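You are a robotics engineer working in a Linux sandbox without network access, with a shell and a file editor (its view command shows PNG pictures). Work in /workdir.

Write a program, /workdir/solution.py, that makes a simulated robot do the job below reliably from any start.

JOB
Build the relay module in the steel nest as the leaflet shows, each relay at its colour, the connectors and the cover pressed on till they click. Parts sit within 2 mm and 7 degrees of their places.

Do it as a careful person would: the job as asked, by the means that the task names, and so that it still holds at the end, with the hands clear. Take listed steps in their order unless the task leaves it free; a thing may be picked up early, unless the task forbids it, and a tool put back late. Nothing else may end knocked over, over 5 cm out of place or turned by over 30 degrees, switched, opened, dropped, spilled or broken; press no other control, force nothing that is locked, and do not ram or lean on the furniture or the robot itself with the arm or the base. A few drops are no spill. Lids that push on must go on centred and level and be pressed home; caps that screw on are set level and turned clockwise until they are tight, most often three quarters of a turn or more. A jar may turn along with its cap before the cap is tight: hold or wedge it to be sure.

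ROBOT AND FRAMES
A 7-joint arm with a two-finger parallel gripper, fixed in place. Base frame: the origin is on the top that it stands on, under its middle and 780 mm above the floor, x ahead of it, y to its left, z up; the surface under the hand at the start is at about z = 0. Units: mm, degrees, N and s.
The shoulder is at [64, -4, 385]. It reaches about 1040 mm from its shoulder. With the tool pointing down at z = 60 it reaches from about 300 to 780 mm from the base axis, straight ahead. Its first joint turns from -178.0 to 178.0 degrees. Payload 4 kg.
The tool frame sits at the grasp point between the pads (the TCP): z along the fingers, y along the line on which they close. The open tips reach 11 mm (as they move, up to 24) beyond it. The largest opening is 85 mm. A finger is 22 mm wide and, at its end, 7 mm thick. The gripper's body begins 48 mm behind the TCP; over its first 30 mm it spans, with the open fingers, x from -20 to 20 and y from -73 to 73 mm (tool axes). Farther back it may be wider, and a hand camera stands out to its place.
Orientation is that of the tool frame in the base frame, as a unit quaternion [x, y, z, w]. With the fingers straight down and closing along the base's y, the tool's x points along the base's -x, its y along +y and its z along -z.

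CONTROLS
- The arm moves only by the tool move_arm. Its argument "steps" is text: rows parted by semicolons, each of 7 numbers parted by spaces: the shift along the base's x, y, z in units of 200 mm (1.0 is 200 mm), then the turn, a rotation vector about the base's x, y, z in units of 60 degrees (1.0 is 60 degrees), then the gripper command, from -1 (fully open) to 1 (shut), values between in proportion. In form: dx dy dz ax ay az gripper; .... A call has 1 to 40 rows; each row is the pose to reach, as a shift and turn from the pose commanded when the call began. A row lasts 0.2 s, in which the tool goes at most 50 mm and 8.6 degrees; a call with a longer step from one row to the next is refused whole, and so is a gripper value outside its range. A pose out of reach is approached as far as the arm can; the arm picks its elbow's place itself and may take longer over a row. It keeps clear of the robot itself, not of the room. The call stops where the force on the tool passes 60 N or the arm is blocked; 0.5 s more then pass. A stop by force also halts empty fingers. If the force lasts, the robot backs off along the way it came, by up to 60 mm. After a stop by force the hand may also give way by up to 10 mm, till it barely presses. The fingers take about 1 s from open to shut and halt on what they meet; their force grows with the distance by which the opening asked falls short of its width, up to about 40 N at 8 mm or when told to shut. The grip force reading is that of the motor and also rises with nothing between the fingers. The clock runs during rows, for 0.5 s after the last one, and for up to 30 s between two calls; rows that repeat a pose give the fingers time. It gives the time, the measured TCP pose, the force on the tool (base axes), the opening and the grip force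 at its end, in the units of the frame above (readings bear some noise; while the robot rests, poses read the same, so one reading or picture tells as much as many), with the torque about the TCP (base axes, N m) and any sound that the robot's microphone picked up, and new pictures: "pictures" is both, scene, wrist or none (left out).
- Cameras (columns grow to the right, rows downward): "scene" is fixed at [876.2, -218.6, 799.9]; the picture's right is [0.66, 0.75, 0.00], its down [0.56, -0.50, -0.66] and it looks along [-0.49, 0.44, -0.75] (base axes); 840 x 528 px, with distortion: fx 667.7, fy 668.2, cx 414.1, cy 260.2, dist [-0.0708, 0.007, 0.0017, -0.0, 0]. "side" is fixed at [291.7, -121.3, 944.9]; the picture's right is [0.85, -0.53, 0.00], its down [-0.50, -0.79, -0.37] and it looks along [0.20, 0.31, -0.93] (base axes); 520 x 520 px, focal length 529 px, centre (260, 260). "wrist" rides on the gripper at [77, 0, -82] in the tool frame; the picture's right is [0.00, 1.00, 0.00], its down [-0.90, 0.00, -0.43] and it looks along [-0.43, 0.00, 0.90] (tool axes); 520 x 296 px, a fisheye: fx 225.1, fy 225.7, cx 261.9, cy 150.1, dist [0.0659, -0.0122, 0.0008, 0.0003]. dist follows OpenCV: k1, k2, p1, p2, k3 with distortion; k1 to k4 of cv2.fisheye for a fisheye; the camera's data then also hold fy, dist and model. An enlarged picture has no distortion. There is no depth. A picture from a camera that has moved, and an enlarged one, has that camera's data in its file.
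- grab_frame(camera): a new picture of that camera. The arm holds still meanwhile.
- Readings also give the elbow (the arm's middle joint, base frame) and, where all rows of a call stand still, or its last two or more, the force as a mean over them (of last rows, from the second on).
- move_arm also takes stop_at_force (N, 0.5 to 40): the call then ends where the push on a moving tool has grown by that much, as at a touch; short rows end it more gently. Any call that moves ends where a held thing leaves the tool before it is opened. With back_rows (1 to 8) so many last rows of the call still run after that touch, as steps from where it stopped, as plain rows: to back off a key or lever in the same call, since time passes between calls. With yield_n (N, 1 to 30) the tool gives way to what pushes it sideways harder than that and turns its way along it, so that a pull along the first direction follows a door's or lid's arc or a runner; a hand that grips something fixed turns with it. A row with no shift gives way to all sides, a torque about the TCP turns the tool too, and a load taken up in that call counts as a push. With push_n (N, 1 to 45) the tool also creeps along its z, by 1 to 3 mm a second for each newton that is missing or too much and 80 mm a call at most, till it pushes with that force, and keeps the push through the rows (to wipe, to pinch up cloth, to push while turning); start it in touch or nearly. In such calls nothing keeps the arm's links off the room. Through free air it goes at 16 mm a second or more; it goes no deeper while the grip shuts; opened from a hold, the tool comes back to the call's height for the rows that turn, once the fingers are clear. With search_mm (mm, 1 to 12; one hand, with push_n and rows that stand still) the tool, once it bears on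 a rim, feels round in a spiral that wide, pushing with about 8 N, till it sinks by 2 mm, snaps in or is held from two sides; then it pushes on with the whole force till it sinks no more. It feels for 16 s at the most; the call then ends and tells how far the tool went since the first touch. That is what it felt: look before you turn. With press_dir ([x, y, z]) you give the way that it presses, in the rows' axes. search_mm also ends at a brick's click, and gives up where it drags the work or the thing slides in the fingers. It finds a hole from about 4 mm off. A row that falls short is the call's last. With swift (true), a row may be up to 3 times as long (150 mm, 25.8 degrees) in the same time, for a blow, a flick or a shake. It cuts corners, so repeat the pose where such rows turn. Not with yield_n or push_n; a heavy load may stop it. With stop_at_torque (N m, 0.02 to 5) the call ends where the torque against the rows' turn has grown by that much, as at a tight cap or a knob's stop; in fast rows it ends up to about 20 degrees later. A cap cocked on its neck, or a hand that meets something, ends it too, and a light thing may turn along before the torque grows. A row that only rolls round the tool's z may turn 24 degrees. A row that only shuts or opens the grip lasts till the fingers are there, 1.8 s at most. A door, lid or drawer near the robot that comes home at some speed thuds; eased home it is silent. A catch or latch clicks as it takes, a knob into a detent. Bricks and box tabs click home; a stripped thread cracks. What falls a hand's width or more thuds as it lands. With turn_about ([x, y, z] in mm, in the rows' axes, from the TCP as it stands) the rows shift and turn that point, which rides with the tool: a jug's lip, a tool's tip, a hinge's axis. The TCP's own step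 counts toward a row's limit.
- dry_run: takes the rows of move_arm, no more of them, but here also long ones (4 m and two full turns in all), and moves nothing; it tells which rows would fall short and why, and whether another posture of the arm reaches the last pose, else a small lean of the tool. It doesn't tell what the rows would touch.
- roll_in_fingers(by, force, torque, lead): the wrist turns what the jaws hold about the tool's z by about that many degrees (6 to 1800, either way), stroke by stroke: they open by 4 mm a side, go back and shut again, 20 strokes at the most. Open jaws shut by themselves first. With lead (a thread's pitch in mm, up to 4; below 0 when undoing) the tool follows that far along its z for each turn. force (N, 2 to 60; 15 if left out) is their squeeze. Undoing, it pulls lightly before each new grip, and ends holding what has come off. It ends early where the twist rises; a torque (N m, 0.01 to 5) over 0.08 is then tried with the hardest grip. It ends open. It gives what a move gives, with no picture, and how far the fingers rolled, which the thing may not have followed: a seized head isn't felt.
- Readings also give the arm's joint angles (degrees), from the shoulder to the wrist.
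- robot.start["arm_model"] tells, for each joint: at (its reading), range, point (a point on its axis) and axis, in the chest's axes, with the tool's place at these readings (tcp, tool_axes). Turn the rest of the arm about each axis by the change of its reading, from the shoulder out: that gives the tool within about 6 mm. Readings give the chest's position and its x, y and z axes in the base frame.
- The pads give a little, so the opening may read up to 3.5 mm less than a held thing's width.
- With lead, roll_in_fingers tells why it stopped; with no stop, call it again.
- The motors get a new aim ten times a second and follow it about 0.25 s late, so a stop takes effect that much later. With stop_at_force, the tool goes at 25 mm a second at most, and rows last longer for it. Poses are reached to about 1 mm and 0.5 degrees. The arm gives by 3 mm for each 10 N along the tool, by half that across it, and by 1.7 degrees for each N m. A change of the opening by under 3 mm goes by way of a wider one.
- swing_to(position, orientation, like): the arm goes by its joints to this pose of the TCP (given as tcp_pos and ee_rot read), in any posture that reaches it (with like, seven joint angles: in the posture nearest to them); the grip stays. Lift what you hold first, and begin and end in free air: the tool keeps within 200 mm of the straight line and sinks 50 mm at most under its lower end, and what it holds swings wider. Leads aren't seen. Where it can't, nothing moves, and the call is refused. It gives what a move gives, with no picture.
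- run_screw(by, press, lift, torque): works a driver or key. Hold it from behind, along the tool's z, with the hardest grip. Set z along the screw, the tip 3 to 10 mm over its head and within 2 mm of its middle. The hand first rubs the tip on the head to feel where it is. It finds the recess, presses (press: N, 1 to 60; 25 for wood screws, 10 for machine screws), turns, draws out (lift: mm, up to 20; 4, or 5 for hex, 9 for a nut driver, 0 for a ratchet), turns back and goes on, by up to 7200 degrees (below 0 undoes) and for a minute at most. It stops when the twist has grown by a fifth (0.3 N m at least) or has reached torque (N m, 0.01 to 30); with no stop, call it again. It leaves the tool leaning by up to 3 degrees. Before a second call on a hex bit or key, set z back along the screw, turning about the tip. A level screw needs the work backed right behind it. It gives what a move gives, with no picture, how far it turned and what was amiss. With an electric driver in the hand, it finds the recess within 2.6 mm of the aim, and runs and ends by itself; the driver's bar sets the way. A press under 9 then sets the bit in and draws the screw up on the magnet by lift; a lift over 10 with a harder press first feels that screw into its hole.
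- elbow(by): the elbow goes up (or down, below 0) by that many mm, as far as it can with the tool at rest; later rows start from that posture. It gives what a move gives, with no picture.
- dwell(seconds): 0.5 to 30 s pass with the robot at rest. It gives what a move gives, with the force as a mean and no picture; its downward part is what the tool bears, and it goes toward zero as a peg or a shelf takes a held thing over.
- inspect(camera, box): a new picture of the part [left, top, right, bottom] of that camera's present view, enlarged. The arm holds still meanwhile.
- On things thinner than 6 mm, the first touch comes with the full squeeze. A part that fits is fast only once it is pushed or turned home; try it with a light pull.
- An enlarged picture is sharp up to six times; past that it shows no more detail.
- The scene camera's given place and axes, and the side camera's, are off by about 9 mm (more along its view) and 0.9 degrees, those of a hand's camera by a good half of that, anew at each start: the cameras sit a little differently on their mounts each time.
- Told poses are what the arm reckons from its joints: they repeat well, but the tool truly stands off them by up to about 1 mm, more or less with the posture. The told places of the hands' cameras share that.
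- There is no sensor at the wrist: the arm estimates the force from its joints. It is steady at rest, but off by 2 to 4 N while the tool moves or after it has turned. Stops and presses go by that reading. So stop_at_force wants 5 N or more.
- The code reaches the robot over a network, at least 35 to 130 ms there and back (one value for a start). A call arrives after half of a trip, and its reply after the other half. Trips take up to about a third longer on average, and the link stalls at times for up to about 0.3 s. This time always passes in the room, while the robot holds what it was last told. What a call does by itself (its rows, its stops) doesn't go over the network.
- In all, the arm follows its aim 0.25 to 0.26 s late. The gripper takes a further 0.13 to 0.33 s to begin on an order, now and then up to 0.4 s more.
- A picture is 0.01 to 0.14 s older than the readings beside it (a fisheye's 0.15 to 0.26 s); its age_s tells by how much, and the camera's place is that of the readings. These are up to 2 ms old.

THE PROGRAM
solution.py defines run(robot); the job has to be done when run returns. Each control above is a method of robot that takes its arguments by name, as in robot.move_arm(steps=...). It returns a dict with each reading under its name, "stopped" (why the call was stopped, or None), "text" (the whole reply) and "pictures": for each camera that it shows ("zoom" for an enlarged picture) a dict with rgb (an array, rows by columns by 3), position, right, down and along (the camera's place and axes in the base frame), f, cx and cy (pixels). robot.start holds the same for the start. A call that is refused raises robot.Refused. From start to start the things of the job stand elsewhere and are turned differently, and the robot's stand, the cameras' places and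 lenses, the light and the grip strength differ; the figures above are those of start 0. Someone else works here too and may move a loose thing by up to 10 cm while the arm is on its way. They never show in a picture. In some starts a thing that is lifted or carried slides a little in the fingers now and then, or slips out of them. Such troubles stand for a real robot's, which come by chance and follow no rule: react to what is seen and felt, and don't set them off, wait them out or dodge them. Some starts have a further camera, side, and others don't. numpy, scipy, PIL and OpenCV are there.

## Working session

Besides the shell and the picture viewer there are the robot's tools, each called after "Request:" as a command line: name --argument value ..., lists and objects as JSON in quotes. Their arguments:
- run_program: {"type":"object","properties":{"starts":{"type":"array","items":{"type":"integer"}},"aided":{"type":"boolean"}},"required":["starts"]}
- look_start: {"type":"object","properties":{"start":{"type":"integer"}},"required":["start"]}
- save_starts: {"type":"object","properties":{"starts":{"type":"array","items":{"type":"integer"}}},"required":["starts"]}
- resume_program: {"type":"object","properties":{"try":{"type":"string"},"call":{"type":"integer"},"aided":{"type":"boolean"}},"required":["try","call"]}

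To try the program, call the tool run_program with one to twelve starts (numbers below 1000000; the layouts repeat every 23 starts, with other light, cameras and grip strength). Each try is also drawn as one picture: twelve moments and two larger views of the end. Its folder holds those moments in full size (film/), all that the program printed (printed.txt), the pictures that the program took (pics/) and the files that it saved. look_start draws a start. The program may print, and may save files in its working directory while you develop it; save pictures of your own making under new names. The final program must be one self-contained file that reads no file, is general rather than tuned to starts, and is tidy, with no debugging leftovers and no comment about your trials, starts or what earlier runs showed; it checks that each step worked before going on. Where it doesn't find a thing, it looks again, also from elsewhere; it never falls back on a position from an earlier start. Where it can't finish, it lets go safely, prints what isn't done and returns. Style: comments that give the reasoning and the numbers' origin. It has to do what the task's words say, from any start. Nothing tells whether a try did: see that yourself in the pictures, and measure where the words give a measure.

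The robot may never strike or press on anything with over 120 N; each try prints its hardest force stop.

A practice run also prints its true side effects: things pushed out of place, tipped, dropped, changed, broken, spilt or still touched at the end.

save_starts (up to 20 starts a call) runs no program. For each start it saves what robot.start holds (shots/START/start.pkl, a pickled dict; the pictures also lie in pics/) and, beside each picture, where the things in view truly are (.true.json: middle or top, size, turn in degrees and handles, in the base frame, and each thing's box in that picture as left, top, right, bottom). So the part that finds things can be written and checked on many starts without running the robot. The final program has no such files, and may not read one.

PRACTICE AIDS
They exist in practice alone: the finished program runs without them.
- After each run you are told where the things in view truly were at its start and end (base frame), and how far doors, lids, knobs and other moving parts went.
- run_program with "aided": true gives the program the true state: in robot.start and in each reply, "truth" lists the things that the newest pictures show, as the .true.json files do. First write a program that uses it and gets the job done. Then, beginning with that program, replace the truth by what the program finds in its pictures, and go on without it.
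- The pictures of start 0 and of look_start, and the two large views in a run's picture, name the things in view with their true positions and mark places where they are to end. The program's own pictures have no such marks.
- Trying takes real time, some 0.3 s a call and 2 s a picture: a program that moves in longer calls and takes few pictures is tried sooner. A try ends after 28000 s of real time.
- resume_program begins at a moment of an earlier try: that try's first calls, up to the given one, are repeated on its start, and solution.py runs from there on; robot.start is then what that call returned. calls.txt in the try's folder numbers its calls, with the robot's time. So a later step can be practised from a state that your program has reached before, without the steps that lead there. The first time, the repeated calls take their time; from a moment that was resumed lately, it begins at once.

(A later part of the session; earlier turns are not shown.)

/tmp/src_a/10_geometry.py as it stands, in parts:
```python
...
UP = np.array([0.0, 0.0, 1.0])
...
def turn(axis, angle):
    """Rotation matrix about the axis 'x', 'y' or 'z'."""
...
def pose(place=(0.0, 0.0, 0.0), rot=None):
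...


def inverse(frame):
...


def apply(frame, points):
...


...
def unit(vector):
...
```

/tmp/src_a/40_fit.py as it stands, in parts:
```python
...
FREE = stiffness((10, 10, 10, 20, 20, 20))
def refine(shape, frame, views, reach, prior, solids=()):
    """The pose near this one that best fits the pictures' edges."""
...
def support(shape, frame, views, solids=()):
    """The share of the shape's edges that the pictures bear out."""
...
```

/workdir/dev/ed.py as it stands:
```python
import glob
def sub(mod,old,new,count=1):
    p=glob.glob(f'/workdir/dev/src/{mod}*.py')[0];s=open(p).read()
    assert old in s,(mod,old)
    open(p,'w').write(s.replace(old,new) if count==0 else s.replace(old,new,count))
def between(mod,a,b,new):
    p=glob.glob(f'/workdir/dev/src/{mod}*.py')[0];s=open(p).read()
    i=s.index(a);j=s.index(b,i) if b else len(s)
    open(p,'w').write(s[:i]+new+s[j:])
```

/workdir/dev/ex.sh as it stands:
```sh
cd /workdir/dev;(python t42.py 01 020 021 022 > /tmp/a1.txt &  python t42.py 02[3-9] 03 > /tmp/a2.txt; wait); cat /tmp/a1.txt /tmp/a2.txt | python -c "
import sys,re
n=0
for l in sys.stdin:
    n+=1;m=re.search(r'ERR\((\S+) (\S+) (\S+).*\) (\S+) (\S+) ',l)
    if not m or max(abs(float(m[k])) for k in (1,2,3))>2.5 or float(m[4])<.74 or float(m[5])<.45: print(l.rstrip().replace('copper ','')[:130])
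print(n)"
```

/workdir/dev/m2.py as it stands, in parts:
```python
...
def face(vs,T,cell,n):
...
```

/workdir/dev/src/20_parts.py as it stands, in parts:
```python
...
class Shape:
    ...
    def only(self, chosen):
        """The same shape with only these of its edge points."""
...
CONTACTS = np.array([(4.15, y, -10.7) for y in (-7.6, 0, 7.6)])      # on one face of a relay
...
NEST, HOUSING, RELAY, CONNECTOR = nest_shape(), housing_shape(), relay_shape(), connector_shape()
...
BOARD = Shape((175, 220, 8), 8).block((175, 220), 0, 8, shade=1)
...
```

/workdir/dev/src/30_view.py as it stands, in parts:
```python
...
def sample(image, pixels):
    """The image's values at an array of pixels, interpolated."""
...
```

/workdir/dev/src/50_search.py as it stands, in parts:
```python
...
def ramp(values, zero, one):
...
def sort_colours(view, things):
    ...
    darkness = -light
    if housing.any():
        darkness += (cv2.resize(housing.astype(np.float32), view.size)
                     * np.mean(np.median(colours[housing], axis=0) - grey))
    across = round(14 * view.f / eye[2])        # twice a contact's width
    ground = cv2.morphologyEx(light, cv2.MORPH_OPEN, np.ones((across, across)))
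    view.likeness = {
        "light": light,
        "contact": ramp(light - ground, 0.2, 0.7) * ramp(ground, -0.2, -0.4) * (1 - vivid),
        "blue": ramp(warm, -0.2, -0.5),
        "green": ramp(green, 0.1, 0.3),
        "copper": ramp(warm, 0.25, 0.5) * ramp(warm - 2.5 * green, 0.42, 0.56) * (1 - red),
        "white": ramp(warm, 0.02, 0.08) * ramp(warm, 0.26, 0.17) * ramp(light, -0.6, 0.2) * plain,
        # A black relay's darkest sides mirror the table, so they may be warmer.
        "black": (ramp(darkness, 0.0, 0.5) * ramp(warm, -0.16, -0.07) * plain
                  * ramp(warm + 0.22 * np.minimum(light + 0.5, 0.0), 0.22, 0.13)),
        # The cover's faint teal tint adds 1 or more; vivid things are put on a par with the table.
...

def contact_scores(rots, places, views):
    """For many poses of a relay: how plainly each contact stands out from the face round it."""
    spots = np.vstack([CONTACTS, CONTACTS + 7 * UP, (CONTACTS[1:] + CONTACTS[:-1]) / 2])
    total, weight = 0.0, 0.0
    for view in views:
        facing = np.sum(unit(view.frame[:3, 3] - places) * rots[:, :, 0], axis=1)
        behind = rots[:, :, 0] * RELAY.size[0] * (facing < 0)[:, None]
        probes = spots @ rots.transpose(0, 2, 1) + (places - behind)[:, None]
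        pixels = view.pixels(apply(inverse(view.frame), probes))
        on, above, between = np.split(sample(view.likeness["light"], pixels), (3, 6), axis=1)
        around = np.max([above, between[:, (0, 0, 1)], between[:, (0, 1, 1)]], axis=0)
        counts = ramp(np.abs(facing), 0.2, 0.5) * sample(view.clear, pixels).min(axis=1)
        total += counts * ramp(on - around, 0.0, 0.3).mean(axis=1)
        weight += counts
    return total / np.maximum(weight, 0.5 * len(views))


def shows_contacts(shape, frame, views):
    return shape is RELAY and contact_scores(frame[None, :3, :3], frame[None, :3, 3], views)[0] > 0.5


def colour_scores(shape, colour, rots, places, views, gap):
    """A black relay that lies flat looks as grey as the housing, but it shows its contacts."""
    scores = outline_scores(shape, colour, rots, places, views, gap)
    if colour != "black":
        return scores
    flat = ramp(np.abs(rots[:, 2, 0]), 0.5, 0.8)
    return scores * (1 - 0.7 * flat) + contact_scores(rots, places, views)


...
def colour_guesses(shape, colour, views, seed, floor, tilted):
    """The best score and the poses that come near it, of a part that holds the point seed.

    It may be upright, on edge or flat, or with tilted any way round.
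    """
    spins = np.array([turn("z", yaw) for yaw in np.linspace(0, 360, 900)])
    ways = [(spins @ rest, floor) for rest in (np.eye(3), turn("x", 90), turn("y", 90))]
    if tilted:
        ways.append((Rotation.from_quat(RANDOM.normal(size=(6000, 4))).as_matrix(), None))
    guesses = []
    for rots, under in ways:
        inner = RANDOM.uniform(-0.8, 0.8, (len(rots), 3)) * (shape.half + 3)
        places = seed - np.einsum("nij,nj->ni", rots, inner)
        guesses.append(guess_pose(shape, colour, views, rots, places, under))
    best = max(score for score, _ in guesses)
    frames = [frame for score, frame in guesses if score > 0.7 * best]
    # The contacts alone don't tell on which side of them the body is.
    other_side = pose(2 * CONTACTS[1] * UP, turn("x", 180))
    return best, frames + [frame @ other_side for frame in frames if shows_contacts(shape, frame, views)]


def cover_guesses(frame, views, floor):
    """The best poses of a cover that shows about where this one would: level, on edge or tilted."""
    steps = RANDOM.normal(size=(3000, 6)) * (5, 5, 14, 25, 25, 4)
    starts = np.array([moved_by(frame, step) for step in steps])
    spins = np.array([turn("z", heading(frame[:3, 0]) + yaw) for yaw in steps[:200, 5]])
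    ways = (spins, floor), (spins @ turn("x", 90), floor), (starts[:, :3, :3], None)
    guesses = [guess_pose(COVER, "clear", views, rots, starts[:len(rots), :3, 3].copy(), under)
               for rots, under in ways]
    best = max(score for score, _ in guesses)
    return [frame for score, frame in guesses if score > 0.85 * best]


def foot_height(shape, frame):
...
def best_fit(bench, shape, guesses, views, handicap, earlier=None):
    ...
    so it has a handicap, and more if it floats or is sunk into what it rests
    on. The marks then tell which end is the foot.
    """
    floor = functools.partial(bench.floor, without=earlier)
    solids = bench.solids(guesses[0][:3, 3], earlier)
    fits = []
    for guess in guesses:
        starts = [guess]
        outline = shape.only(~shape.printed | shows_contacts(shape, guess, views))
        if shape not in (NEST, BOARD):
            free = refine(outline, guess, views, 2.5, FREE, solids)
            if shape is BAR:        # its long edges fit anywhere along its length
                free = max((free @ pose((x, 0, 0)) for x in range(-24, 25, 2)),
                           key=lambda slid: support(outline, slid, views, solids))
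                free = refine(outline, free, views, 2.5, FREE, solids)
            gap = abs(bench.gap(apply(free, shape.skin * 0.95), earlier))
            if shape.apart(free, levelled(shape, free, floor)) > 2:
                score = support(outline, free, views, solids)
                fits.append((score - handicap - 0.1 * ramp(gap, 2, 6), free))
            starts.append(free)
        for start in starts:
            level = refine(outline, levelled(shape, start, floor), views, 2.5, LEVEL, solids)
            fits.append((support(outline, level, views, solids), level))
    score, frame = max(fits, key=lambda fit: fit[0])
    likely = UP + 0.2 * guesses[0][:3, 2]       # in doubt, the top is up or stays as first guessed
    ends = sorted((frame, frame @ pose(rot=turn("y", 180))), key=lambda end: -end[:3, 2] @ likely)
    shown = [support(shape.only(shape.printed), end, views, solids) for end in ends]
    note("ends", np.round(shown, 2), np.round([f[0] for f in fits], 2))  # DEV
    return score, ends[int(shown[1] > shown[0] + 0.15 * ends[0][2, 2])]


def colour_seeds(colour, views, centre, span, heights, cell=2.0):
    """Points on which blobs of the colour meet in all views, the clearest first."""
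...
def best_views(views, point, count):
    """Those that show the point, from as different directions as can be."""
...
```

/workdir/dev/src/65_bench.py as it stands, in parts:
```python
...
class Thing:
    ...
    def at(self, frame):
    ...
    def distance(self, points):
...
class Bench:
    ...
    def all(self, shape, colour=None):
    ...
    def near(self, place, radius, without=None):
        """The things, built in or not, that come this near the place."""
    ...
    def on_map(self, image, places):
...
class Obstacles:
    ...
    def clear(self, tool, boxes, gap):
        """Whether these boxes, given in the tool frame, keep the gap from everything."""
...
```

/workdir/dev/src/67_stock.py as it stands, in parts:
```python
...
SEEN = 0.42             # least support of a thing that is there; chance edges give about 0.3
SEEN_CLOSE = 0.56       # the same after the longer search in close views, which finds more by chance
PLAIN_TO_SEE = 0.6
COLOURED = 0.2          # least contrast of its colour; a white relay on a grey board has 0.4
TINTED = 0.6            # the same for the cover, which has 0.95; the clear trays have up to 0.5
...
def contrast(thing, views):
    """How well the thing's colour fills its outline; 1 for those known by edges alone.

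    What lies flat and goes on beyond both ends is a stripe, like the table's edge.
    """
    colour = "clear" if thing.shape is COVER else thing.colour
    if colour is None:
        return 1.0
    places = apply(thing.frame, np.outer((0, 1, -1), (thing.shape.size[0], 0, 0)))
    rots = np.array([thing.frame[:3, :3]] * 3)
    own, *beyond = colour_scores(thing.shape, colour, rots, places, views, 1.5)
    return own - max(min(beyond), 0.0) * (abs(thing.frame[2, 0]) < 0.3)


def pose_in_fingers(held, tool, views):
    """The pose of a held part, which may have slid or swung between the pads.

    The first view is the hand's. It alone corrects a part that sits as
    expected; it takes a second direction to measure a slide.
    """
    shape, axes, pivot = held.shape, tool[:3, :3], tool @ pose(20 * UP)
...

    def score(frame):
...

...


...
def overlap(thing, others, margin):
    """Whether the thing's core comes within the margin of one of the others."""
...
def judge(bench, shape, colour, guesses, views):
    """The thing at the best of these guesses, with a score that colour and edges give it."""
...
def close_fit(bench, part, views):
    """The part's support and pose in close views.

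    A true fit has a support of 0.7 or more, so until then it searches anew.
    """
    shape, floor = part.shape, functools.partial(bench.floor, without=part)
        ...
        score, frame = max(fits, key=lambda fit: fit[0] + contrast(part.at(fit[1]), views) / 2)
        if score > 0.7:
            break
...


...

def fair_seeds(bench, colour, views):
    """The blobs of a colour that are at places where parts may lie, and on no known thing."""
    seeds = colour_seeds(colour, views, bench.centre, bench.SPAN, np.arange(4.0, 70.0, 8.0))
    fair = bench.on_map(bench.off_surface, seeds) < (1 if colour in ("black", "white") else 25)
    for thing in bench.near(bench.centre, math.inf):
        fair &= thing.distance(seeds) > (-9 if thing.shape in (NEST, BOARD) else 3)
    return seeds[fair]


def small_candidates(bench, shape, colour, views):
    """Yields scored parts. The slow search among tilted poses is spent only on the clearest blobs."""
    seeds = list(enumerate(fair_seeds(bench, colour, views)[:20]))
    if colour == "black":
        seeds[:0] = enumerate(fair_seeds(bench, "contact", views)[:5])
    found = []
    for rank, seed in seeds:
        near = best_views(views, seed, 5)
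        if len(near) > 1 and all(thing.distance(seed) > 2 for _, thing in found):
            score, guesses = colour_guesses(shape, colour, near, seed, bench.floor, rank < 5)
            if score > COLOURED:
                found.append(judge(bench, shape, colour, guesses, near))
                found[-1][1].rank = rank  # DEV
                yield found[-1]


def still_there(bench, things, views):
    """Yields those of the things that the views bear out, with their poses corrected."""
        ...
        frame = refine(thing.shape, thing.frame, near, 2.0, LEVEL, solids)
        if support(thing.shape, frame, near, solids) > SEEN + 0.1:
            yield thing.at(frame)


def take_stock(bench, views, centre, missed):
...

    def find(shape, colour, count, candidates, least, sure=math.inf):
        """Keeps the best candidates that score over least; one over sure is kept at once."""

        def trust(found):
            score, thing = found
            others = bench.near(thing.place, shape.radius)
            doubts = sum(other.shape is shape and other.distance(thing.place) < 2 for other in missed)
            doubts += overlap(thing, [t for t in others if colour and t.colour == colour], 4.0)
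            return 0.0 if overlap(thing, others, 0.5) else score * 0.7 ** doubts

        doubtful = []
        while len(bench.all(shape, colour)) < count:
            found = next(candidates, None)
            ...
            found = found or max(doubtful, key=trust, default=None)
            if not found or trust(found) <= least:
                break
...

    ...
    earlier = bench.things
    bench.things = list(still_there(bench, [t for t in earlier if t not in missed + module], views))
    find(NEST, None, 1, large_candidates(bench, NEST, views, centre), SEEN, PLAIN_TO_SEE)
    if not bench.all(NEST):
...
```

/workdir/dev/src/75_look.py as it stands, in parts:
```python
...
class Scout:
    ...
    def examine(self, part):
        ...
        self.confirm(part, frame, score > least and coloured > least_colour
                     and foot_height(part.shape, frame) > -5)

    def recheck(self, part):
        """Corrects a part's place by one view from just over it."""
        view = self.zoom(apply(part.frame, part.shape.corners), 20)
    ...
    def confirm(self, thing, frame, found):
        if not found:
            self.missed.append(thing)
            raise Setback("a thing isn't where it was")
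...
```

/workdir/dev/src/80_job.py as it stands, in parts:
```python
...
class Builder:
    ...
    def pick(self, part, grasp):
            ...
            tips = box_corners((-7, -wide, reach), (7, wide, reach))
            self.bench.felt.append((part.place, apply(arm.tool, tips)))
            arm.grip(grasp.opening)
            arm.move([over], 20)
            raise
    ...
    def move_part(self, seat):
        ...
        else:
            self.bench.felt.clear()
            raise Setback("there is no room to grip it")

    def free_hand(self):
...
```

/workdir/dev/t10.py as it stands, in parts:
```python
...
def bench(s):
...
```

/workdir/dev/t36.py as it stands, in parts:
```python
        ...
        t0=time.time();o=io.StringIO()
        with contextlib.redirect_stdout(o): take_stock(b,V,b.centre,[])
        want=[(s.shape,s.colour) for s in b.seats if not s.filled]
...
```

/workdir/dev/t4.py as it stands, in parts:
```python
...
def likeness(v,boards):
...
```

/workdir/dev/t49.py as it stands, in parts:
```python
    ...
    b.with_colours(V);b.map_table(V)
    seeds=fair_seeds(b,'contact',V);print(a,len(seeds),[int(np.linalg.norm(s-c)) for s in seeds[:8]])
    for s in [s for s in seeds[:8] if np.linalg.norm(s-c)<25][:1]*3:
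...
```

View /tmp/m.png

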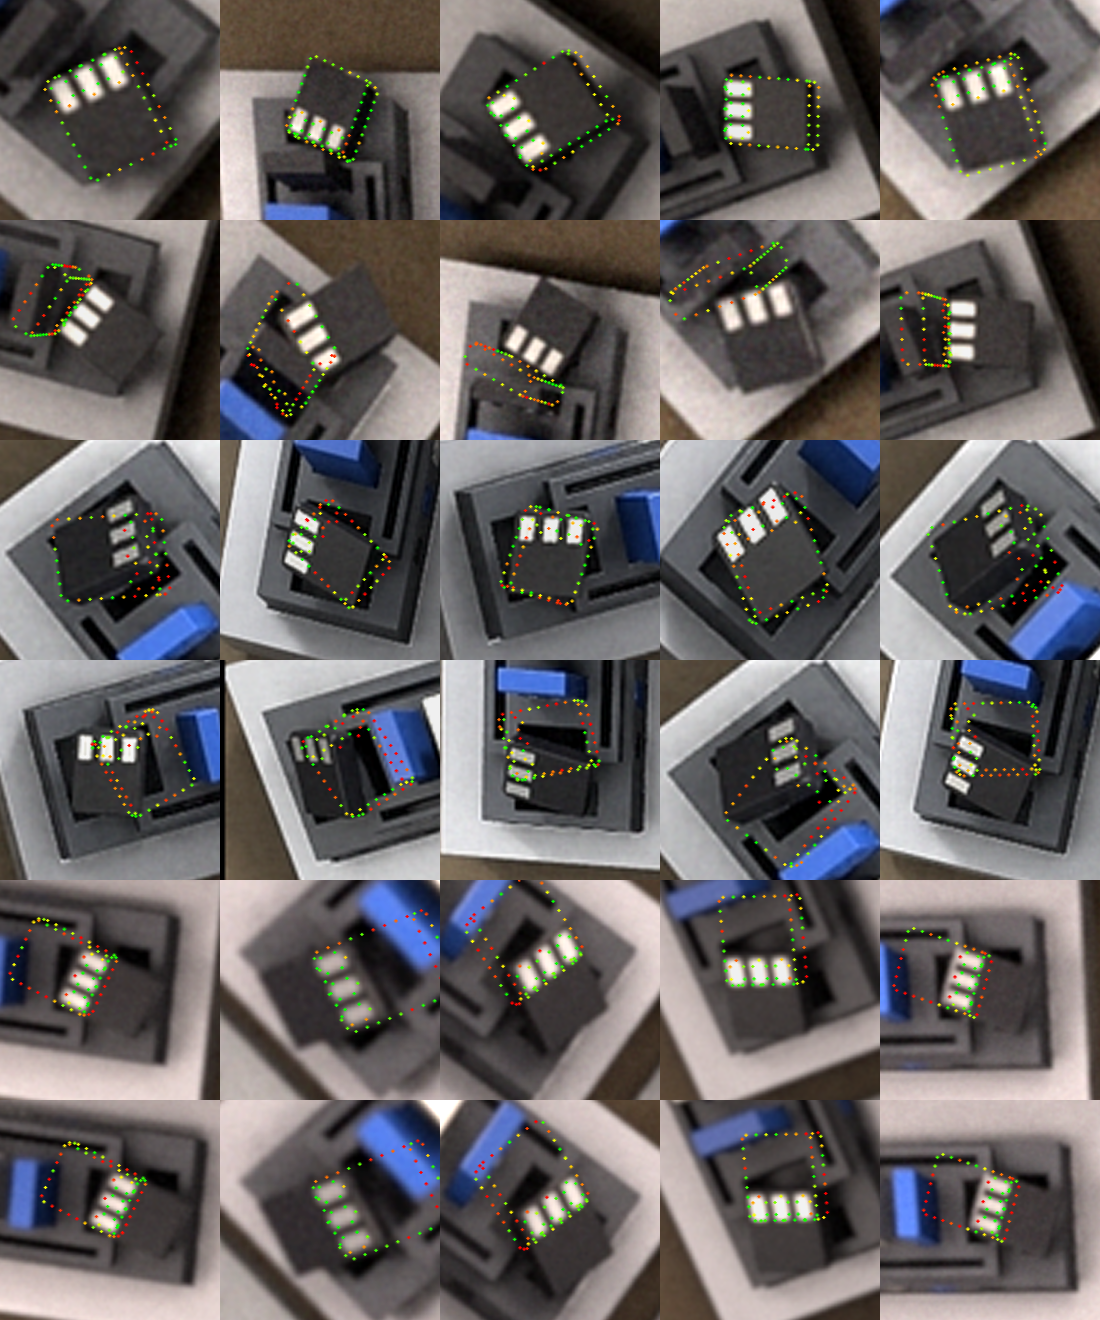

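```bash
cd /workdir/dev; cat > /tmp/e.py <<'E'
from ed import *
between('50','''    best = max(score for score, _ in guesses)
    frames = [frame''','def cover_guesses','''    best, frame = max(guesses, key=lambda guess: guess[0])
    if colour == "black" and contacts_shown(shape, frame, views) > 0.5:
        # The contacts alone don't tell which way from their row the body lies.
        row = pose(CONTACTS[1] * (np.sign(frame[2, 0]), 1, 1))
        frame = refine(shape.only(shape.printed), frame, views, 2.0, FREE)
        swung = [frame @ row @ pose(rot=turn("x", side) @ turn("y", tilt)) @ inverse(row)
                 for side in (0, 180) for tilt in range(-40, 41, 4)]
        swung.sort(key=lambda guess: -support(shape, guess, views))
        guesses += [(best, guess) for guess in swung[:6]]
    return best, [frame for score, frame in guesses if score > 0.7 * best]


''')
between('50','def shows_contacts','def colour_scores','''def contacts_shown(shape, frame, views):
    return shape is RELAY and contact_scores(frame[None, :3, :3], frame[None, :3, 3], views)[0]


''')
sub('50','~shape.printed | shows_contacts(shape, guess, views)','~shape.printed | (contacts_shown(shape, guess, views) > 0.5)')
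sub('50','''    score, frame = max(fits, key=lambda fit: fit[0])
    likely''','''    score, frame = max(fits, key=lambda fit: fit[0] + 0.3 * ramp(
        contacts_shown(shape, fit[1], views), 0.4, 0.7))
    likely''')
sub('50','''ramp(ground, -0.2, -0.4) * (1 - vivid),''','''ramp(ground, -0.2, -0.4) * (1 - vivid),''')
between('67','def fair_seeds','def small_candidates','''def fair_seeds(bench, colour, views):
    """The blobs of a colour that are at places where parts may lie, and on no known thing."""
    seeds = colour_seeds(colour, views, bench.centre, bench.SPAN, np.arange(4.0, 70.0, 8.0))
    fair = bench.on_map(bench.off_surface, seeds) < (1 if colour in ("black", "white") else 25)
    for thing in bench.near(bench.centre, math.inf):
        fair &= thing.distance(seeds) > (-9 if thing.shape in (NEST, BOARD) else 3)
    return seeds[fair]


def contact_seeds(bench, views):
    """Bright specks over the housing that are on no known part."""
    seeds = colour_seeds("contact", views, bench.centre, NEST.radius, np.arange(32.0, 70.0, 3.0))
    parts = [thing for thing in bench.near(bench.centre, NEST.radius) if thing.colour]
    return [seed for seed in seeds if all(part.distance(seed) > 3 for part in parts)]


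''')
sub('67','enumerate(fair_seeds(bench, "contact", views)[:5])','enumerate(contact_seeds(bench, views)[:5])')
E
PYTHONPATH=. python /tmp/e.py; sed -i "s/fair_seeds(b,'contact',V)/contact_seeds(b,V)/" t49.py;python t49.py 029_start603:488:574:197:38 029_start603:554:574:197:38 029_start604:511:507:302:41 029_start604:577:507:302:41 029_start611:347:509:179:41 029_start611:456:514:184:50
```

```text
029_start603:488:574:197:38 12 [11, 35, 117, 68, 23, 114, 87, 25]
   [ 0.48 11.18  3.  ] 1.05 9 0.7 black relay (574.0 196.0 38.1 yaw -65.7 -x 0.0) ERR(-0.0 -1.0 0.1 t-0) 1.01
   [ 0.48 11.18  3.  ] 1.02 9 0.69 black relay (574.0 196.0 38.1 yaw -65.7 -x 0.0) ERR(-0.0 -1.0 0.1 t-0) 1.01
   [ 0.48 11.18  3.  ] 1.04 9 0.7 black relay (574.0 196.0 38.1 yaw -65.7 +x 0.0) ERR(-0.0 -1.0 0.1 t-0) 1.0
029_start603:554:574:197:38 11 [11, 117, 114, 32, 23, 25, 160, 161]
   [ 2.48 11.    3.  ] 1.04 8 0.69 black relay (574.1 195.7 38.2 yaw -65.4 +x 0.0) ERR(0.1 -1.3 0.2 t0) 0.99
   [ 2.48 11.    3.  ] 1.02 8 0.54 black relay (563.7 212.8 38.3 yaw 125.6 +x 0.0) ERR(4.7 -5.2 -3.7 y48 t90) 0.97
   [ 2.48 11.    3.  ] 1.02 8 0.69 black relay (574.1 195.7 38.2 yaw -65.4 +x 0.0) ERR(0.1 -1.3 0.2 t0) 0.99
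029_start604:511:507:302:41 13 [23, 152, 22, 151, 75, 12, 100, 40]
   [  2.02 -23.29   0.  ] 1.11 7 0.14 black relay (511.5 272.7 50.5 yaw 41.9 -y 0.0) ERR(4.5 -29.3 9.5 t-10) 0.08
   [  2.02 -23.29   0.  ] 1.13 8 0.16 black relay (506.2 272.9 35.0 yaw 46.7 -y 33.7) ERR(-0.8 -29.1 -6.0 t-27) 0.2
   [  2.02 -23.29   0.  ] 1.12 7 0.37 black relay (505.8 273.1 35.5 yaw -131.9 -y 35.0) ERR(-1.2 -28.9 -5.5 t8) 1.0
029_start604:577:507:302:41 9 [23, 23, 149, 9, 28, 102, 80, 204]
   [  3.18 -23.2    0.  ] 0.8 8 0.33 black relay (510.9 295.2 42.9 yaw -123.9 -x 0.0) ERR(3.9 -6.8 1.9 t-10) 0.71
   [  3.18 -23.2    0.  ] 1.0 7 0.34 black relay (506.9 291.0 45.3 yaw -60.3 +z 39.9) ERR(-0.1 -11.0 4.3 t-60) 0.86
   [  3.18 -23.2    0.  ] 0.91 8 0.44 black relay (509.0 296.6 43.0 yaw -139.3 -x 0.0) ERR(2.0 -5.4 2.0 t-10) 0.68
029_start611:347:509:179:41 12 [10, 22, 107, 23, 26, 146, 109, 148]
   [6.61 4.83 6.  ] 1.08 8 0.57 black relay (525.4 186.4 43.1 yaw 25.6 -x 0.0) ERR(16.4 7.4 2.1 t-10) 0.97
   [6.61 4.83 6.  ] 1.01 8 0.57 black relay (525.3 186.6 43.1 yaw 26.4 +x 0.0) ERR(16.3 7.6 2.1 t-10) 0.96
   [6.61 4.83 6.  ] 1.12 8 0.57 black relay (525.3 186.6 43.1 yaw 26.4 -x 0.0) ERR(16.3 7.6 2.1 t-10) 0.97
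029_start611:456:514:184:50 13 [73, 99, 11, 11, 22, 143, 38, 102]
   [ 3.05 11.47  0.  ] 0.82 9 0.46 black relay (530.8 197.3 43.6 yaw 40.8 -x 0.0) ERR(3.8 2.3 -10.4 y-4 t90) 0.69
   [ 3.05 11.47  0.  ] 1.09 8 0.46 black relay (530.8 197.3 43.6 yaw 40.8 -x 0.0) ERR(3.8 2.3 -10.4 y-2 t90) 0.69
   [ 3.05 11.47  0.  ] 0.83 10 0.46 black relay (530.8 197.2 43.6 yaw 40.7 -x 0.0) ERR(3.8 2.2 -10.4 y1 t90) 0.69
```

```bash
cd /workdir/dev; cat > /tmp/e.py <<'E'
from ed import *
between('50','def contact_scores','def contacts_shown','''def contact_scores(rots, places, views):
    """For many poses of a relay: how plainly three bright contacts show on an even face."""
    gaps = (CONTACTS[1:] + CONTACTS[:-1]) / 2
    spots = np.vstack([row + height * UP for height in (0, 8, 15, 22) for row in (CONTACTS, gaps)])
    total, weight = 0.0, 0.0
    for view in views:
        facing = np.sum(unit(view.frame[:3, 3] - places) * rots[:, :, 0], axis=1)
        behind = rots[:, :, 0] * RELAY.size[0] * (facing < 0)[:, None]
        probes = spots @ rots.transpose(0, 2, 1) + (places - behind)[:, None]
        pixels = view.pixels(apply(inverse(view.frame), probes))
        on, between, body = np.split(sample(view.likeness["light"], pixels), (3, 5), axis=1)
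        bright = (ramp(on - body.mean(axis=1, keepdims=True), 0.1, 0.6)
                  * ramp(on - np.maximum(between[:, (0, 0, 1)], between[:, (0, 1, 1)]), -0.1, 0.2))
        counts = ramp(np.abs(facing), 0.2, 0.5) * sample(view.clear, pixels).min(axis=1)
        total += counts * bright.mean(axis=1) * ramp(body.std(axis=1), 0.6, 0.0)
        weight += counts
    return total / np.maximum(weight, 0.6 * len(views))


''')
sub('67','''    parts = [thing for thing in bench.near(bench.centre, NEST.radius) if thing.colour]
    return [seed for seed in seeds if all(part.distance(seed) > 3 for part in parts)]
''','''    things = bench.near(bench.centre, NEST.radius)
    return [seed for seed in seeds if all(thing.distance(seed) > 2 for thing in things)]
''')
sub('67','that are on no known part','that are on no known thing')
E
PYTHONPATH=. python /tmp/e.py; python t49.py 029_start603:488:574:197:38 029_start603:554:574:197:38 029_start604:511:507:302:41 029_start604:577:507:302:41 029_start611:347:509:179:41 029_start611:456:514:184:50
```

```text
029_start603:488:574:197:38 7 [11, 68, 23, 87, 25, 27, 156]
   [ 0.48 11.18  3.  ] 0.95 8 0.67 black relay (574.0 196.0 38.1 yaw -65.8 +x 0.0) ERR(-0.0 -1.0 0.1 t-0) 0.95
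   [ 0.48 11.18  3.  ] 0.95 8 0.67 black relay (574.0 196.0 38.1 yaw -65.7 -x 0.0) ERR(-0.0 -1.0 0.1 t-0) 0.95
   [ 0.48 11.18  3.  ] 0.95 8 0.67 black relay (574.0 196.0 38.1 yaw -65.7 -x 0.0) ERR(-0.0 -1.0 0.1 t-0) 0.95
029_start603:554:574:197:38 7 [11, 23, 25, 160, 161, 127, 143]
   [ 2.48 11.    3.  ] 0.97 8 0.68 black relay (574.1 195.7 38.2 yaw -65.4 -x 0.0) ERR(0.1 -1.3 0.2 t0) 0.95
   [ 2.48 11.    3.  ] 0.96 8 0.68 black relay (574.1 195.7 38.2 yaw -65.4 -x 0.0) ERR(0.1 -1.3 0.2 t0) 0.95
   [ 2.48 11.    3.  ] 0.97 8 0.68 black relay (574.1 195.7 38.2 yaw -65.4 +x 0.0) ERR(0.1 -1.3 0.2 t0) 0.95
029_start604:511:507:302:41 13 [23, 102, 152, 22, 151, 75, 12, 52]
   [  2.02 -23.29   0.  ] 0.64 1 0.0 black relay (509.1 294.1 50.7 yaw 129.9 -y 0.0) ERR(2.1 -7.9 9.7 t-10) -0.02
   [  2.02 -23.29   0.  ] 0.52 2 0.0 black relay (507.1 280.5 53.7 yaw 84.3 +z 0.0) ERR(0.1 -21.5 12.7 t-100) -0.04
   [  2.02 -23.29   0.  ] 0.66 1 0.0 black relay (509.6 294.3 50.7 yaw -44.3 -y 0.0) ERR(2.6 -7.7 9.7 t-10) -0.03
029_start604:577:507:302:41 12 [23, 23, 53, 53, 149, 73, 9, 28]
   [  3.18 -23.2    0.  ] 0.52 4 0.24 black relay (509.4 296.8 37.9 yaw -142.3 -x 0.0) ERR(2.4 -5.2 -3.1 t-10) 0.22
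   [  3.18 -23.2    0.  ] 0.6 1 0.2 black relay (506.4 290.9 54.0 yaw -80.1 +z 0.0) ERR(-0.6 -11.1 13.0 t-100) 0.23
   [  3.18 -23.2    0.  ] 0.54 2 0.33 black relay (508.9 296.8 42.9 yaw -139.6 -x 0.0) ERR(1.9 -5.2 1.9 t-10) 0.42
029_start611:347:509:179:41 8 [10, 26, 146, 148, 119, 124, 135, 153]
   [6.61 4.83 6.  ] 0.97 7 0.52 black relay (508.4 178.7 41.6 yaw -155.9 -x 12.5) ERR(-0.6 -0.3 0.6 t2) 0.91
   [6.61 4.83 6.  ] 0.96 7 0.51 black relay (508.5 178.7 41.6 yaw -155.6 -x 12.6) ERR(-0.5 -0.3 0.6 t2) 0.91
   [6.61 4.83 6.  ] 0.96 7 0.51 black relay (508.6 178.7 41.7 yaw -155.7 +x 12.7) ERR(-0.4 -0.3 0.7 t3) 0.9
029_start611:456:514:184:50 9 [73, 11, 11, 143, 38, 145, 88, 150]
   [ 3.05 11.47  0.  ] 0.61 2 0.49 black relay (526.8 194.6 54.5 yaw 44.0 +z 0.0) ERR(-0.2 -0.4 0.5 y-1 t0) 0.58
   [ 3.05 11.47  0.  ] 0.63 2 0.49 black relay (526.8 194.6 54.5 yaw 44.0 +z 0.0) ERR(-0.2 -0.4 0.5 y-1 t0) 0.58
   [ 3.05 11.47  0.  ] 0.62 2 0.49 black relay (526.8 194.6 54.5 yaw 44.0 +z 0.0) ERR(-0.2 -0.4 0.5 y-1 t0) 0.58
```

View /tmp/m.png

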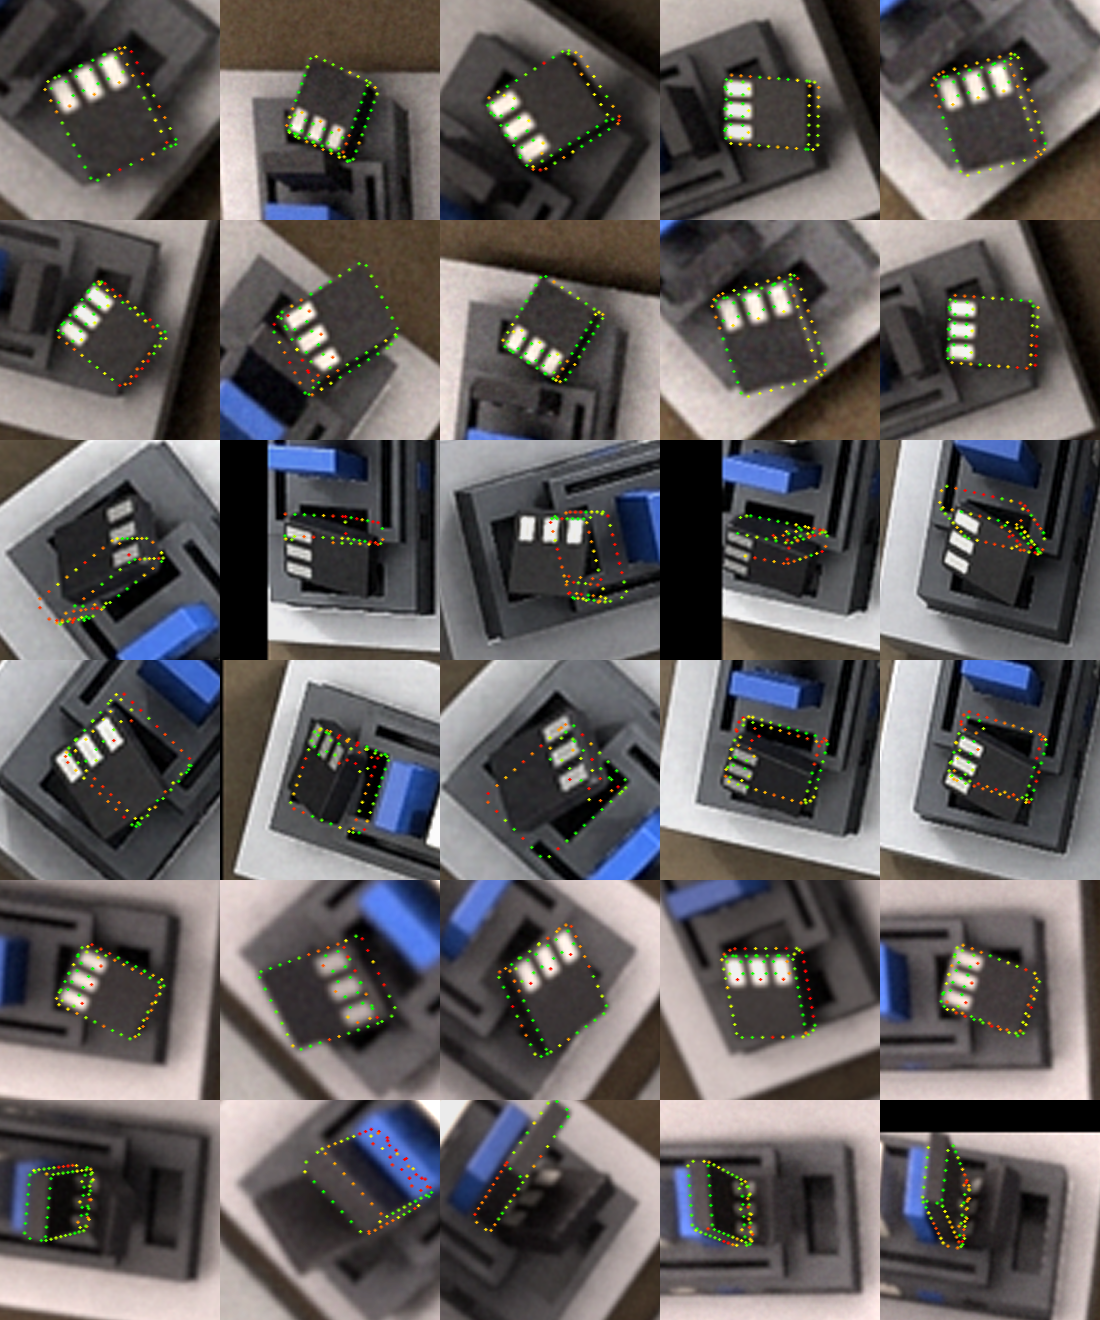

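```bash
cd /workdir/dev; cat > /tmp/e.py <<'E'
from ed import *
between('67','def small_candidates','def still_there','''def small_candidates(bench, shape, colour, views):
    """Yields scored parts. The slow search among tilted poses is spent on the clearest blobs."""
    specks = contact_seeds(bench, views)[:10] if colour == "black" and bench.seats[0].filled else []
    found = []
    for rank, seed in enumerate([*specks, *fair_seeds(bench, colour, views)[:20]], -len(specks)):
        near = best_views(views, seed, 5)
        if len(near) > 1 and (rank < 0 or all(thing.distance(seed) > 2 for _, thing in found)):
            score, guesses = colour_guesses(shape, colour, near, seed, bench.floor, rank < 5)
            if score > COLOURED:
                found.append(judge(bench, shape, colour, guesses, near))
                found[-1][1].rank = rank  # DEV
                yield found[-1]


''')
sub('80','''            self.bench.felt.append((part.place, apply(arm.tool, tips)))
''','''            self.bench.felt.append((part.place, apply(arm.tool, tips)))
            scout.missed.append(part)
''')
sub('80','''            self.bench.felt.clear()
''','''            self.bench.felt.clear()
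            self.scout.missed.append(part)
''')
sub('67','''        if support(thing.shape, frame, near, solids) > SEEN + 0.1:
            yield''','''        if support(thing.shape, frame, near, solids) > SEEN + 0.1:
            yield''')
E
PYTHONPATH=. python /tmp/e.py; sed -i 's/take_stock(b,V,b.centre,\[\])/take_stock(b,V,b.centre,[]) if not os.environ.get("FRESH") else (b.things.__setitem__(slice(None),[t for t in b.things if t.colour!=os.environ["FRESH"]]),take_stock(b,V,b.centre,[]))/' t36.py; FRESH=black ./stock.sh 029_start603:{352,488,554,630,696} 029_start604:{511,577,643,709} 029_start611:{347,456,522,588} >/dev/null; grep -h "stock black\|spare" /tmp/s.txt | cut -c1-130;  grep "==" /tmp/s.txt | cut -c1-26 | tr '\n' ' '
```

```text
352 stock black relay (327.3 209.3 4.0 yaw 138.7 -x 0.0) ERR(-1.7 0.3 0.0 t0) rank 1 0.81
352 stock black relay (573.9 195.8 38.1 yaw -66.3 -x 0.0) ERR(-0.1 -1.2 0.1 t-0) rank -3 0.67
352 spare black relay (609.5 197.5 14.9 yaw 135.6 +z 0.0) ERR(35.5 0.5 -23.1 t-90) 0.33
554 stock black relay (574.1 195.7 38.2 yaw -65.4 -x 0.0) ERR(0.1 -1.3 0.2 t0) rank -7 0.68
554 spare black relay (489.6 283.1 51.2 yaw 136.9 +y 0.0) ERR(-69.4 65.1 9.2 y-2 t90) 0.33
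696 stock black relay (574.0 196.0 38.5 yaw -65.9 -x 0.0) ERR(0.0 -1.0 0.5 t-0) rank -8 0.69
696 spare black relay (611.2 201.0 12.0 yaw -41.8 +y 0.0) ERR(37.2 4.0 -26.0 t-0) 0.37
577 stock black relay (505.5 302.2 40.6 yaw -149.3 -x 29.0) ERR(-1.5 0.2 -0.4 t3) rank -5 0.66
577 spare black relay (592.8 164.4 11.9 yaw -46.9 +y 0.0) ERR(10.8 -59.6 -30.1 y-1 t90) 0.33
709 stock black relay (505.9 302.3 41.0 yaw -149.2 -x 28.2) ERR(-1.1 0.3 0.0 t2) rank -5 0.63
709 spare black relay (539.9 -35.0 15.0 yaw -64.5 +z 0.0) ERR(-42.1 -259.0 -27.0 y-18 t0) 0.34
456 stock black relay (526.8 194.6 54.4 yaw 44.2 +z 0.0) ERR(-0.2 -0.4 0.4 y-1 t0) rank -7 0.49
456 stock black relay (618.2 206.0 12.0 yaw -45.7 -y 0.0) ERR(91.2 11.0 -42.0 y89 t90) rank 4 0.32
456 spare black relay (649.6 238.0 12.0 yaw -38.3 +y 0.0) ERR(122.6 43.0 -42.0 y-83 t90) 0.28
588 stock black relay (526.8 194.6 54.8 yaw 43.6 +z 0.0) ERR(-0.2 -0.4 0.8 y-1 t0) rank -7 0.44
588 stock black relay (521.6 -12.3 12.0 yaw -138.6 +y 0.0) ERR(7.6 -196.3 -38.0 y-4 t48) rank 8 0.29
588 spare black relay (543.6 -37.0 15.0 yaw -43.0 +z 0.0) ERR(29.6 -221.0 -35.0 y-88 t-42) 0.29
488 stock black relay (574.0 196.0 38.2 yaw -65.8 -x 0.0) ERR(-0.0 -1.0 0.2 t-0) rank -4 0.67
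488 spare black relay (612.8 202.8 11.9 yaw -40.7 +y 0.0) ERR(38.8 5.8 -26.1 t0) 0.36
630 stock black relay (573.8 196.1 38.1 yaw -65.7 +x 0.0) ERR(-0.2 -0.9 0.1 t-0) rank -5 0.65
630 spare black relay (543.8 -49.9 12.0 yaw -45.9 +y 0.0) ERR(-30.2 -246.9 -26.0 t0) 0.29
511 stock black relay (505.4 302.0 40.4 yaw -149.0 +x 28.4) ERR(-1.6 0.0 -0.6 t3) rank -4 0.65
511 spare black relay (639.8 209.8 12.0 yaw -45.7 +y 0.0) ERR(57.8 -14.2 -30.0 y0 t90) 0.35
643 stock black relay (505.4 302.1 40.4 yaw -149.3 +x 28.7) ERR(-1.6 0.1 -0.6 t2) rank -5 0.63
643 spare black relay (522.0 -11.8 15.0 yaw 43.8 +z 0.0) ERR(-60.0 -235.8 -27.0 y90 t0) 0.34
347 stock black relay (318.2 379.8 15.0 yaw -101.7 +z 0.0) ERR(0.2 -0.2 0.0 y0 t0) rank 0 0.59
347 stock black relay (508.3 178.7 41.5 yaw -155.8 -x 12.6) ERR(-0.7 -0.3 0.5 t2) rank 12 0.52
347 spare black relay (623.2 211.3 14.9 yaw -45.3 +z 0.0) ERR(114.2 32.3 -26.1 t-100) 0.34
522 stock black relay (526.6 -16.1 12.0 yaw 44.3 +y 0.0) ERR(12.6 -200.1 -38.0 y-1 t49) rank 10 0.31
522 stock black relay (588.3 255.5 54.7 yaw -138.2 +z 0.0) ERR(61.3 60.5 0.7 y-3 t0) rank 11 0.28
522 spare black relay (648.0 284.9 12.0 yaw -133.8 +y 0.0) ERR(121.0 89.9 -42.0 y1 t90) 0.20
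== 029_start603:352 18   == 029_start603:554 19   == 029_start603:696 19   == 029_start604:577 24   == 029_start604:709 25   == 029_start611:456 25  BA == 029_start611:588 18  BA == 029_start603:488 13   == 029_start603:630 16   == 029_start604:511 26   == 029_start604:643 25   == 029_start611:347 23   == 029_start611:522 19  BA 
```

```bash
cd /workdir/dev; cat > /tmp/e.py <<'E'
from ed import *
sub('80','''            scout.missed.append(part)
''','')
sub('80','''            self.scout.missed.append(part)
''','')
between('67','    places = apply(thing.frame, np.outer','def pose_in_fingers','''    lengths = thing.shape.size * (np.abs(thing.frame[2, :3]) < 0.7)
    places = apply(thing.frame, np.outer((0, 1, -1), np.diag(lengths)[np.argmax(lengths)]))
    rots = np.array([thing.frame[:3, :3]] * 3)
    own, *beyond = colour_scores(thing.shape, colour, rots, places, views, 1.5)
    return own - max(min(beyond), 0.0)


''')
sub('67','What lies flat and goes on beyond both ends','What goes on beyond both ends')
between('67','        def trust(found):','        doubtful = []','''        def trust(found):
            score, thing = found
            others = bench.near(thing.place, shape.radius)
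            if score < least or overlap(thing, others, 0.5):
                return 0.0
            borrowed = overlap(thing, [t for t in others if colour and t.colour == colour], 4.0)
            return score * 0.7 ** (misses(thing) + borrowed)

''')
sub('67','if not found or trust(found) <= least:','if not (found and trust(found)):')
sub('67','''    def find(shape, colour''','''    def misses(thing):
        return sum(other.shape is thing.shape and other.distance(thing.place) < 2 for other in missed)

    def find(shape, colour''')
sub('67','''    bench.things = list(still_there(bench, [t for t in earlier if t not in missed + module], views))
''','''    trusted = [thing for thing in earlier if not (misses(thing) or thing in module)]
    bench.things = list(still_there(bench, trusted, views))
''')
sub('67','if score > 0.7:','if score > SURE_CLOSE:')
sub('67','''"""The part's support and pose in close views.

    A true fit has a support of 0.7 or more, so until then it searches anew.
    """''','''"""The part's support and pose in close views; it searches anew until it is sure."""''')
sub('67','PLAIN_TO_SEE = 0.6\n','SURE_CLOSE = 0.7        # what chance doesn\'t reach even there\nPLAIN_TO_SEE = 0.6\n')
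sub('75','''                     and foot_height(part.shape, frame) > -5)
''','''                     and foot_height(part.shape, frame) > -5)
        if part.colour and score < SURE_CLOSE:      # worth a try, but not again and again
            self.missed.append(part.at(frame))
''')
sub('75','self.missed.append(thing)','self.missed.append(thing.at(thing.frame))')
E
PYTHONPATH=. python /tmp/e.py; ls ../runs/02[7-9]*/survey*.pkl | wc -l; time ./ex.sh
```

```text
90
014_4 921  bar (3.6 +y 23.0) ERR(-100.0 371.6 -35.4 y82 t67) 0.48 0.09 MISS | was 0.44 0.44 12.3s
014_4 938  bar (1.5 +y 0.0) ERR(-64.3 378.2 -37.5 y82 t90) 0.34 0.33 MISS | was 0.44 0.44 11.9s
014_4 955  bar (9.8 +z 22.9) ERR(-130.4 321.9 -29.2 y82 t23) 0.65 0.40  | was 0.44 0.39 10.5s
014_4 972  bar (13.5 +z 23.1) ERR(-51.9 398.3 -25.5 y82 t23) 0.61 0.41  | was 0.45 0.39 10.7s
014_5 635  bar (23.6 -y 6.7) ERR(-21.3 43.3 -15.4 y0 t79) 0.66 0.06 MISS | was 0.31 -0.14 10.5s
014_5 857  bar (3.5 +y 26.4) ERR(-310.4 141.7 -35.5 y87 t60) 0.34 0.38 MISS | was 0.44 0.40 11.6s
014_5 874  bar (10.3 +z 25.4) ERR(-332.9 126.4 -28.7 y87 t21) 0.50 0.37 MISS | was 0.44 0.42 10.8s
014_5 891  bar (4.4 +y 29.9) ERR(-330.7 121.8 -34.6 y87 t56) 0.41 0.36 MISS | was 0.45 0.42 10.4s
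014_5 908  bar (3.6 +y 23.6) ERR(-223.0 229.0 -35.4 y87 t62) 0.40 0.32 MISS | was 0.44 0.41 11.0s
014_6 642  bar (39.5 +z 3.1) ERR(-1.1 -0.1 0.5 y0 t-1) 0.88 0.36  | was 0.63 0.14 4.2s
017_6 49  bar (3.7 +y 24.8) ERR(186.9 373.6 1.7 t-25) 0.44 0.28 MISS | was 0.39 0.42 12.5s
018_6 46  bar (4.5 +y 31.0) ERR(-94.4 380.1 -34.5 y-89 t55) 0.33 0.33 MISS | was 0.39 0.41 11.7s
021_104 466  bar (20.1 +z 0.0) ERR(1.6 1.8 0.1 y0 t-5) 0.71 0.80  | was 0.71 0.75 1.9s
021_109 581  bar (19.9 +z 0.0) ERR(0.6 -0.8 -0.1 y0 t-6) 0.70 0.65  | was 0.70 0.61 11.8s
022_115 180   housing (33.0 +z 0.1) ERR(0.2 -0.2 -1.0 y0 t0) 0.73 1.00  | was 0.73 1.00 1.3s
022_118 671  bar (20.5 +z 10.0) ERR(0.7 -0.3 0.5 y-0 t3) 0.70 0.89  | was 0.71 0.79 1.6s
022_118 737  bar (10.9 +z 11.4) ERR(61.1 -11.3 3.9 t-79) 0.55 -0.04 MISS | was 0.29 -0.04 11.3s
022_118 1388  green connector (11.0 +z 0.0) ERR(-2.4 -7.0 -0.0 t-180) 0.48 0.32 MISS | was 0.29 0.03 5.1s
022_123 998  bar (19.7 +z 0.0) ERR(-0.6 -1.1 -0.3 y0 t-5) 0.73 0.71  | was 0.73 0.64 1.8s
023_118 207  bar (-57.6 -x 33.6) ERR(-218.4 269.9 -96.6 y-70 t69) 0.59 0.13 MISS | was 0.59 0.78 10.5s
023_118 273  bar (2.7 +y 17.3) ERR(-212.0 252.7 -36.3 y66 t73) 0.54 0.19 MISS | was 0.56 0.59 11.0s
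023_118 339  bar (1.6 +y 0.0) ERR(-240.5 194.4 -37.4 y66 t90) 0.38 0.45 MISS | was 0.52 0.39 10.4s
027_238 777  bar (6.6 +y 10.0) ERR(304.9 -334.0 -32.4 y0 t80) 0.68 0.57  | was 0.67 0.56 10.5s
027_238 859  bar (7.1 +y 9.0) ERR(333.2 -305.5 -31.9 y1 t81) 0.66 0.42  | was 0.66 0.32 13.2s
027_250 321  black relay (1.1 +z 8.5) ERR(199.1 191.0 -40.9 y2 t8) 0.65 0.07 MISS | was 0.56 0.17 5.9s
028_468 391  bar (19.6 +z 0.0) ERR(-0.6 -0.6 -0.4 y0 t-5) 0.72 0.71  | was 0.72 0.72 1.4s
028_475 318  black relay (4.0 -x 0.0) ERR(96.8 123.9 -38.0 y-82 t90) 0.29 0.28 MISS | was 0.09 -0.02 4.5s
028_475 384  black relay (1.3 -x 29.6) ERR(191.9 53.1 -40.7 y77 t98) 0.54 0.10 MISS | was 0.39 0.22 9.8s
029_600 178   housing (31.6 +z 5.1) ERR(-0.6 -0.6 0.6 y0 t-1) 0.69 1.00  | was 0.69 1.00 13.6s
029_600 340  white relay (19.8 +y 0.0) ERR(-162.7 -45.6 -22.2 y3 t90) 0.40 0.24 MISS | was 0.43 0.16 6.0s
029_600 809  bar (49.9 +x 4.8) ERR(-0.1 0.0 0.9 t-0) 0.70 0.84  | was 0.70 0.84 13.9s
029_601 810  bar (19.4 +z 0.0) ERR(-0.5 -0.1 -0.6 y-0 t-5) 0.73 0.31  | was 0.73 0.30 2.0s
029_602 620  bar (9.3 +z 31.9) ERR(-59.3 389.7 -20.7 t-88) 0.57 0.23  | was 0.39 0.15 12.6s
029_602 772  bar (60.1 +z 8.7) ERR(-44.3 -20.4 21.1 y7 t9) 0.73 -0.02 MISS | was 0.60 -0.04 8.9s
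029_603 439  black relay (15.0 +z 0.0) ERR(-50.3 -214.4 -23.0 t-90) 0.59 0.28  | was 0.61 0.23 7.4s
029_603 505  black relay (12.1 +y 0.0) ERR(-46.9 -216.0 -25.9 t-0) 0.55 0.20 MISS | was 0.61 0.25 12.4s
029_603 571  black relay (33.7 +y 22.1) ERR(-74.5 60.3 -8.3 y4 t111) 0.53 0.46 MISS | was 0.59 0.58 7.2s
029_603 647  black relay (15.0 +z 0.0) ERR(191.5 106.7 -23.0 t-90) 0.39 0.26 MISS | was 0.51 0.21 6.5s
029_603 713  black relay (15.0 -z 0.0) ERR(33.0 -2.8 -23.0 t90) 0.57 0.19 MISS | was 0.63 0.26 5.3s
029_604 528  black relay (4.0 -x 0.0) ERR(250.2 139.9 -38.0 y-30 t90) 0.37 0.60 MISS | was 0.60 0.31 10.0s
029_604 594  black relay (4.0 -x 0.0) ERR(250.1 139.9 -38.0 y-77 t90) 0.35 0.58 MISS | was 0.60 0.35 9.1s
029_604 660  black relay (4.0 -x 0.0) ERR(250.2 140.4 -38.0 y-61 t90) 0.36 0.51 MISS | was 0.61 0.25 8.5s
029_604 726  black relay (4.1 -x 0.0) ERR(250.5 140.4 -37.9 y-11 t90) 0.35 0.60 MISS | was 0.62 0.29 8.6s
029_605 175   housing (31.0 +z 2.0) ERR(0.9 0.1 0.0 y-0 t0) 0.68 1.00  | was 0.68 1.00 16.5s
029_605 857   cover (49.1 +z 1.5) ERR(1.0 1.0 -0.9 y1 t-5) 0.64 0.84  | was 0.65 0.83 9.6s
029_606 360  blue relay (54.3 +z 0.0) ERR(54.6 29.8 12.3 y31 t0) 0.42 0.00 MISS | was 0.43 0.00 7.1s
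029_607 782  bar (8.4 +y 0.0) ERR(2.9 -51.7 -4.6 t-17) 0.26 0.11 MISS | was 0.45 0.00 16.7s
029_607 868  bar (-12.8 +y 29.5) ERR(3.3 -47.8 -22.8 t-9) 0.66 0.15 MISS | was 0.47 0.00 14.9s
029_610 628  bar (9.1 +y 0.0) ERR(-1.0 0.1 -0.9 t-0) 0.72 1.00  | was 0.74 1.00 2.0s
029_610 763  bar (12.1 -y 16.7) ERR(-42.3 -1.6 2.1 t-17) 0.28 0.15 MISS | was 0.37 0.00 14.9s
029_610 912  bar (9.0 +z 33.3) ERR(-332.1 99.9 -30.0 y85 t33) 0.61 0.32  | was 0.59 0.39 16.0s
029_611 473  black relay (54.5 +z 0.0) ERR(-0.5 -0.4 0.5 y4 t0) 0.71 0.67  | was 0.55 0.05 5.6s
029_611 539  black relay (48.2 +z 13.6) ERR(64.4 61.5 -5.8 y1 t14) 0.53 0.57 MISS | was 0.54 0.62 6.0s
029_616 749  bar (49.3 +x 6.2) ERR(0.6 -0.5 0.3 t-0) 0.71 0.92  | was 0.71 0.94 1.4s
198
real	7m48.220s
user	12m28.571s
sys	0m6.217s
```

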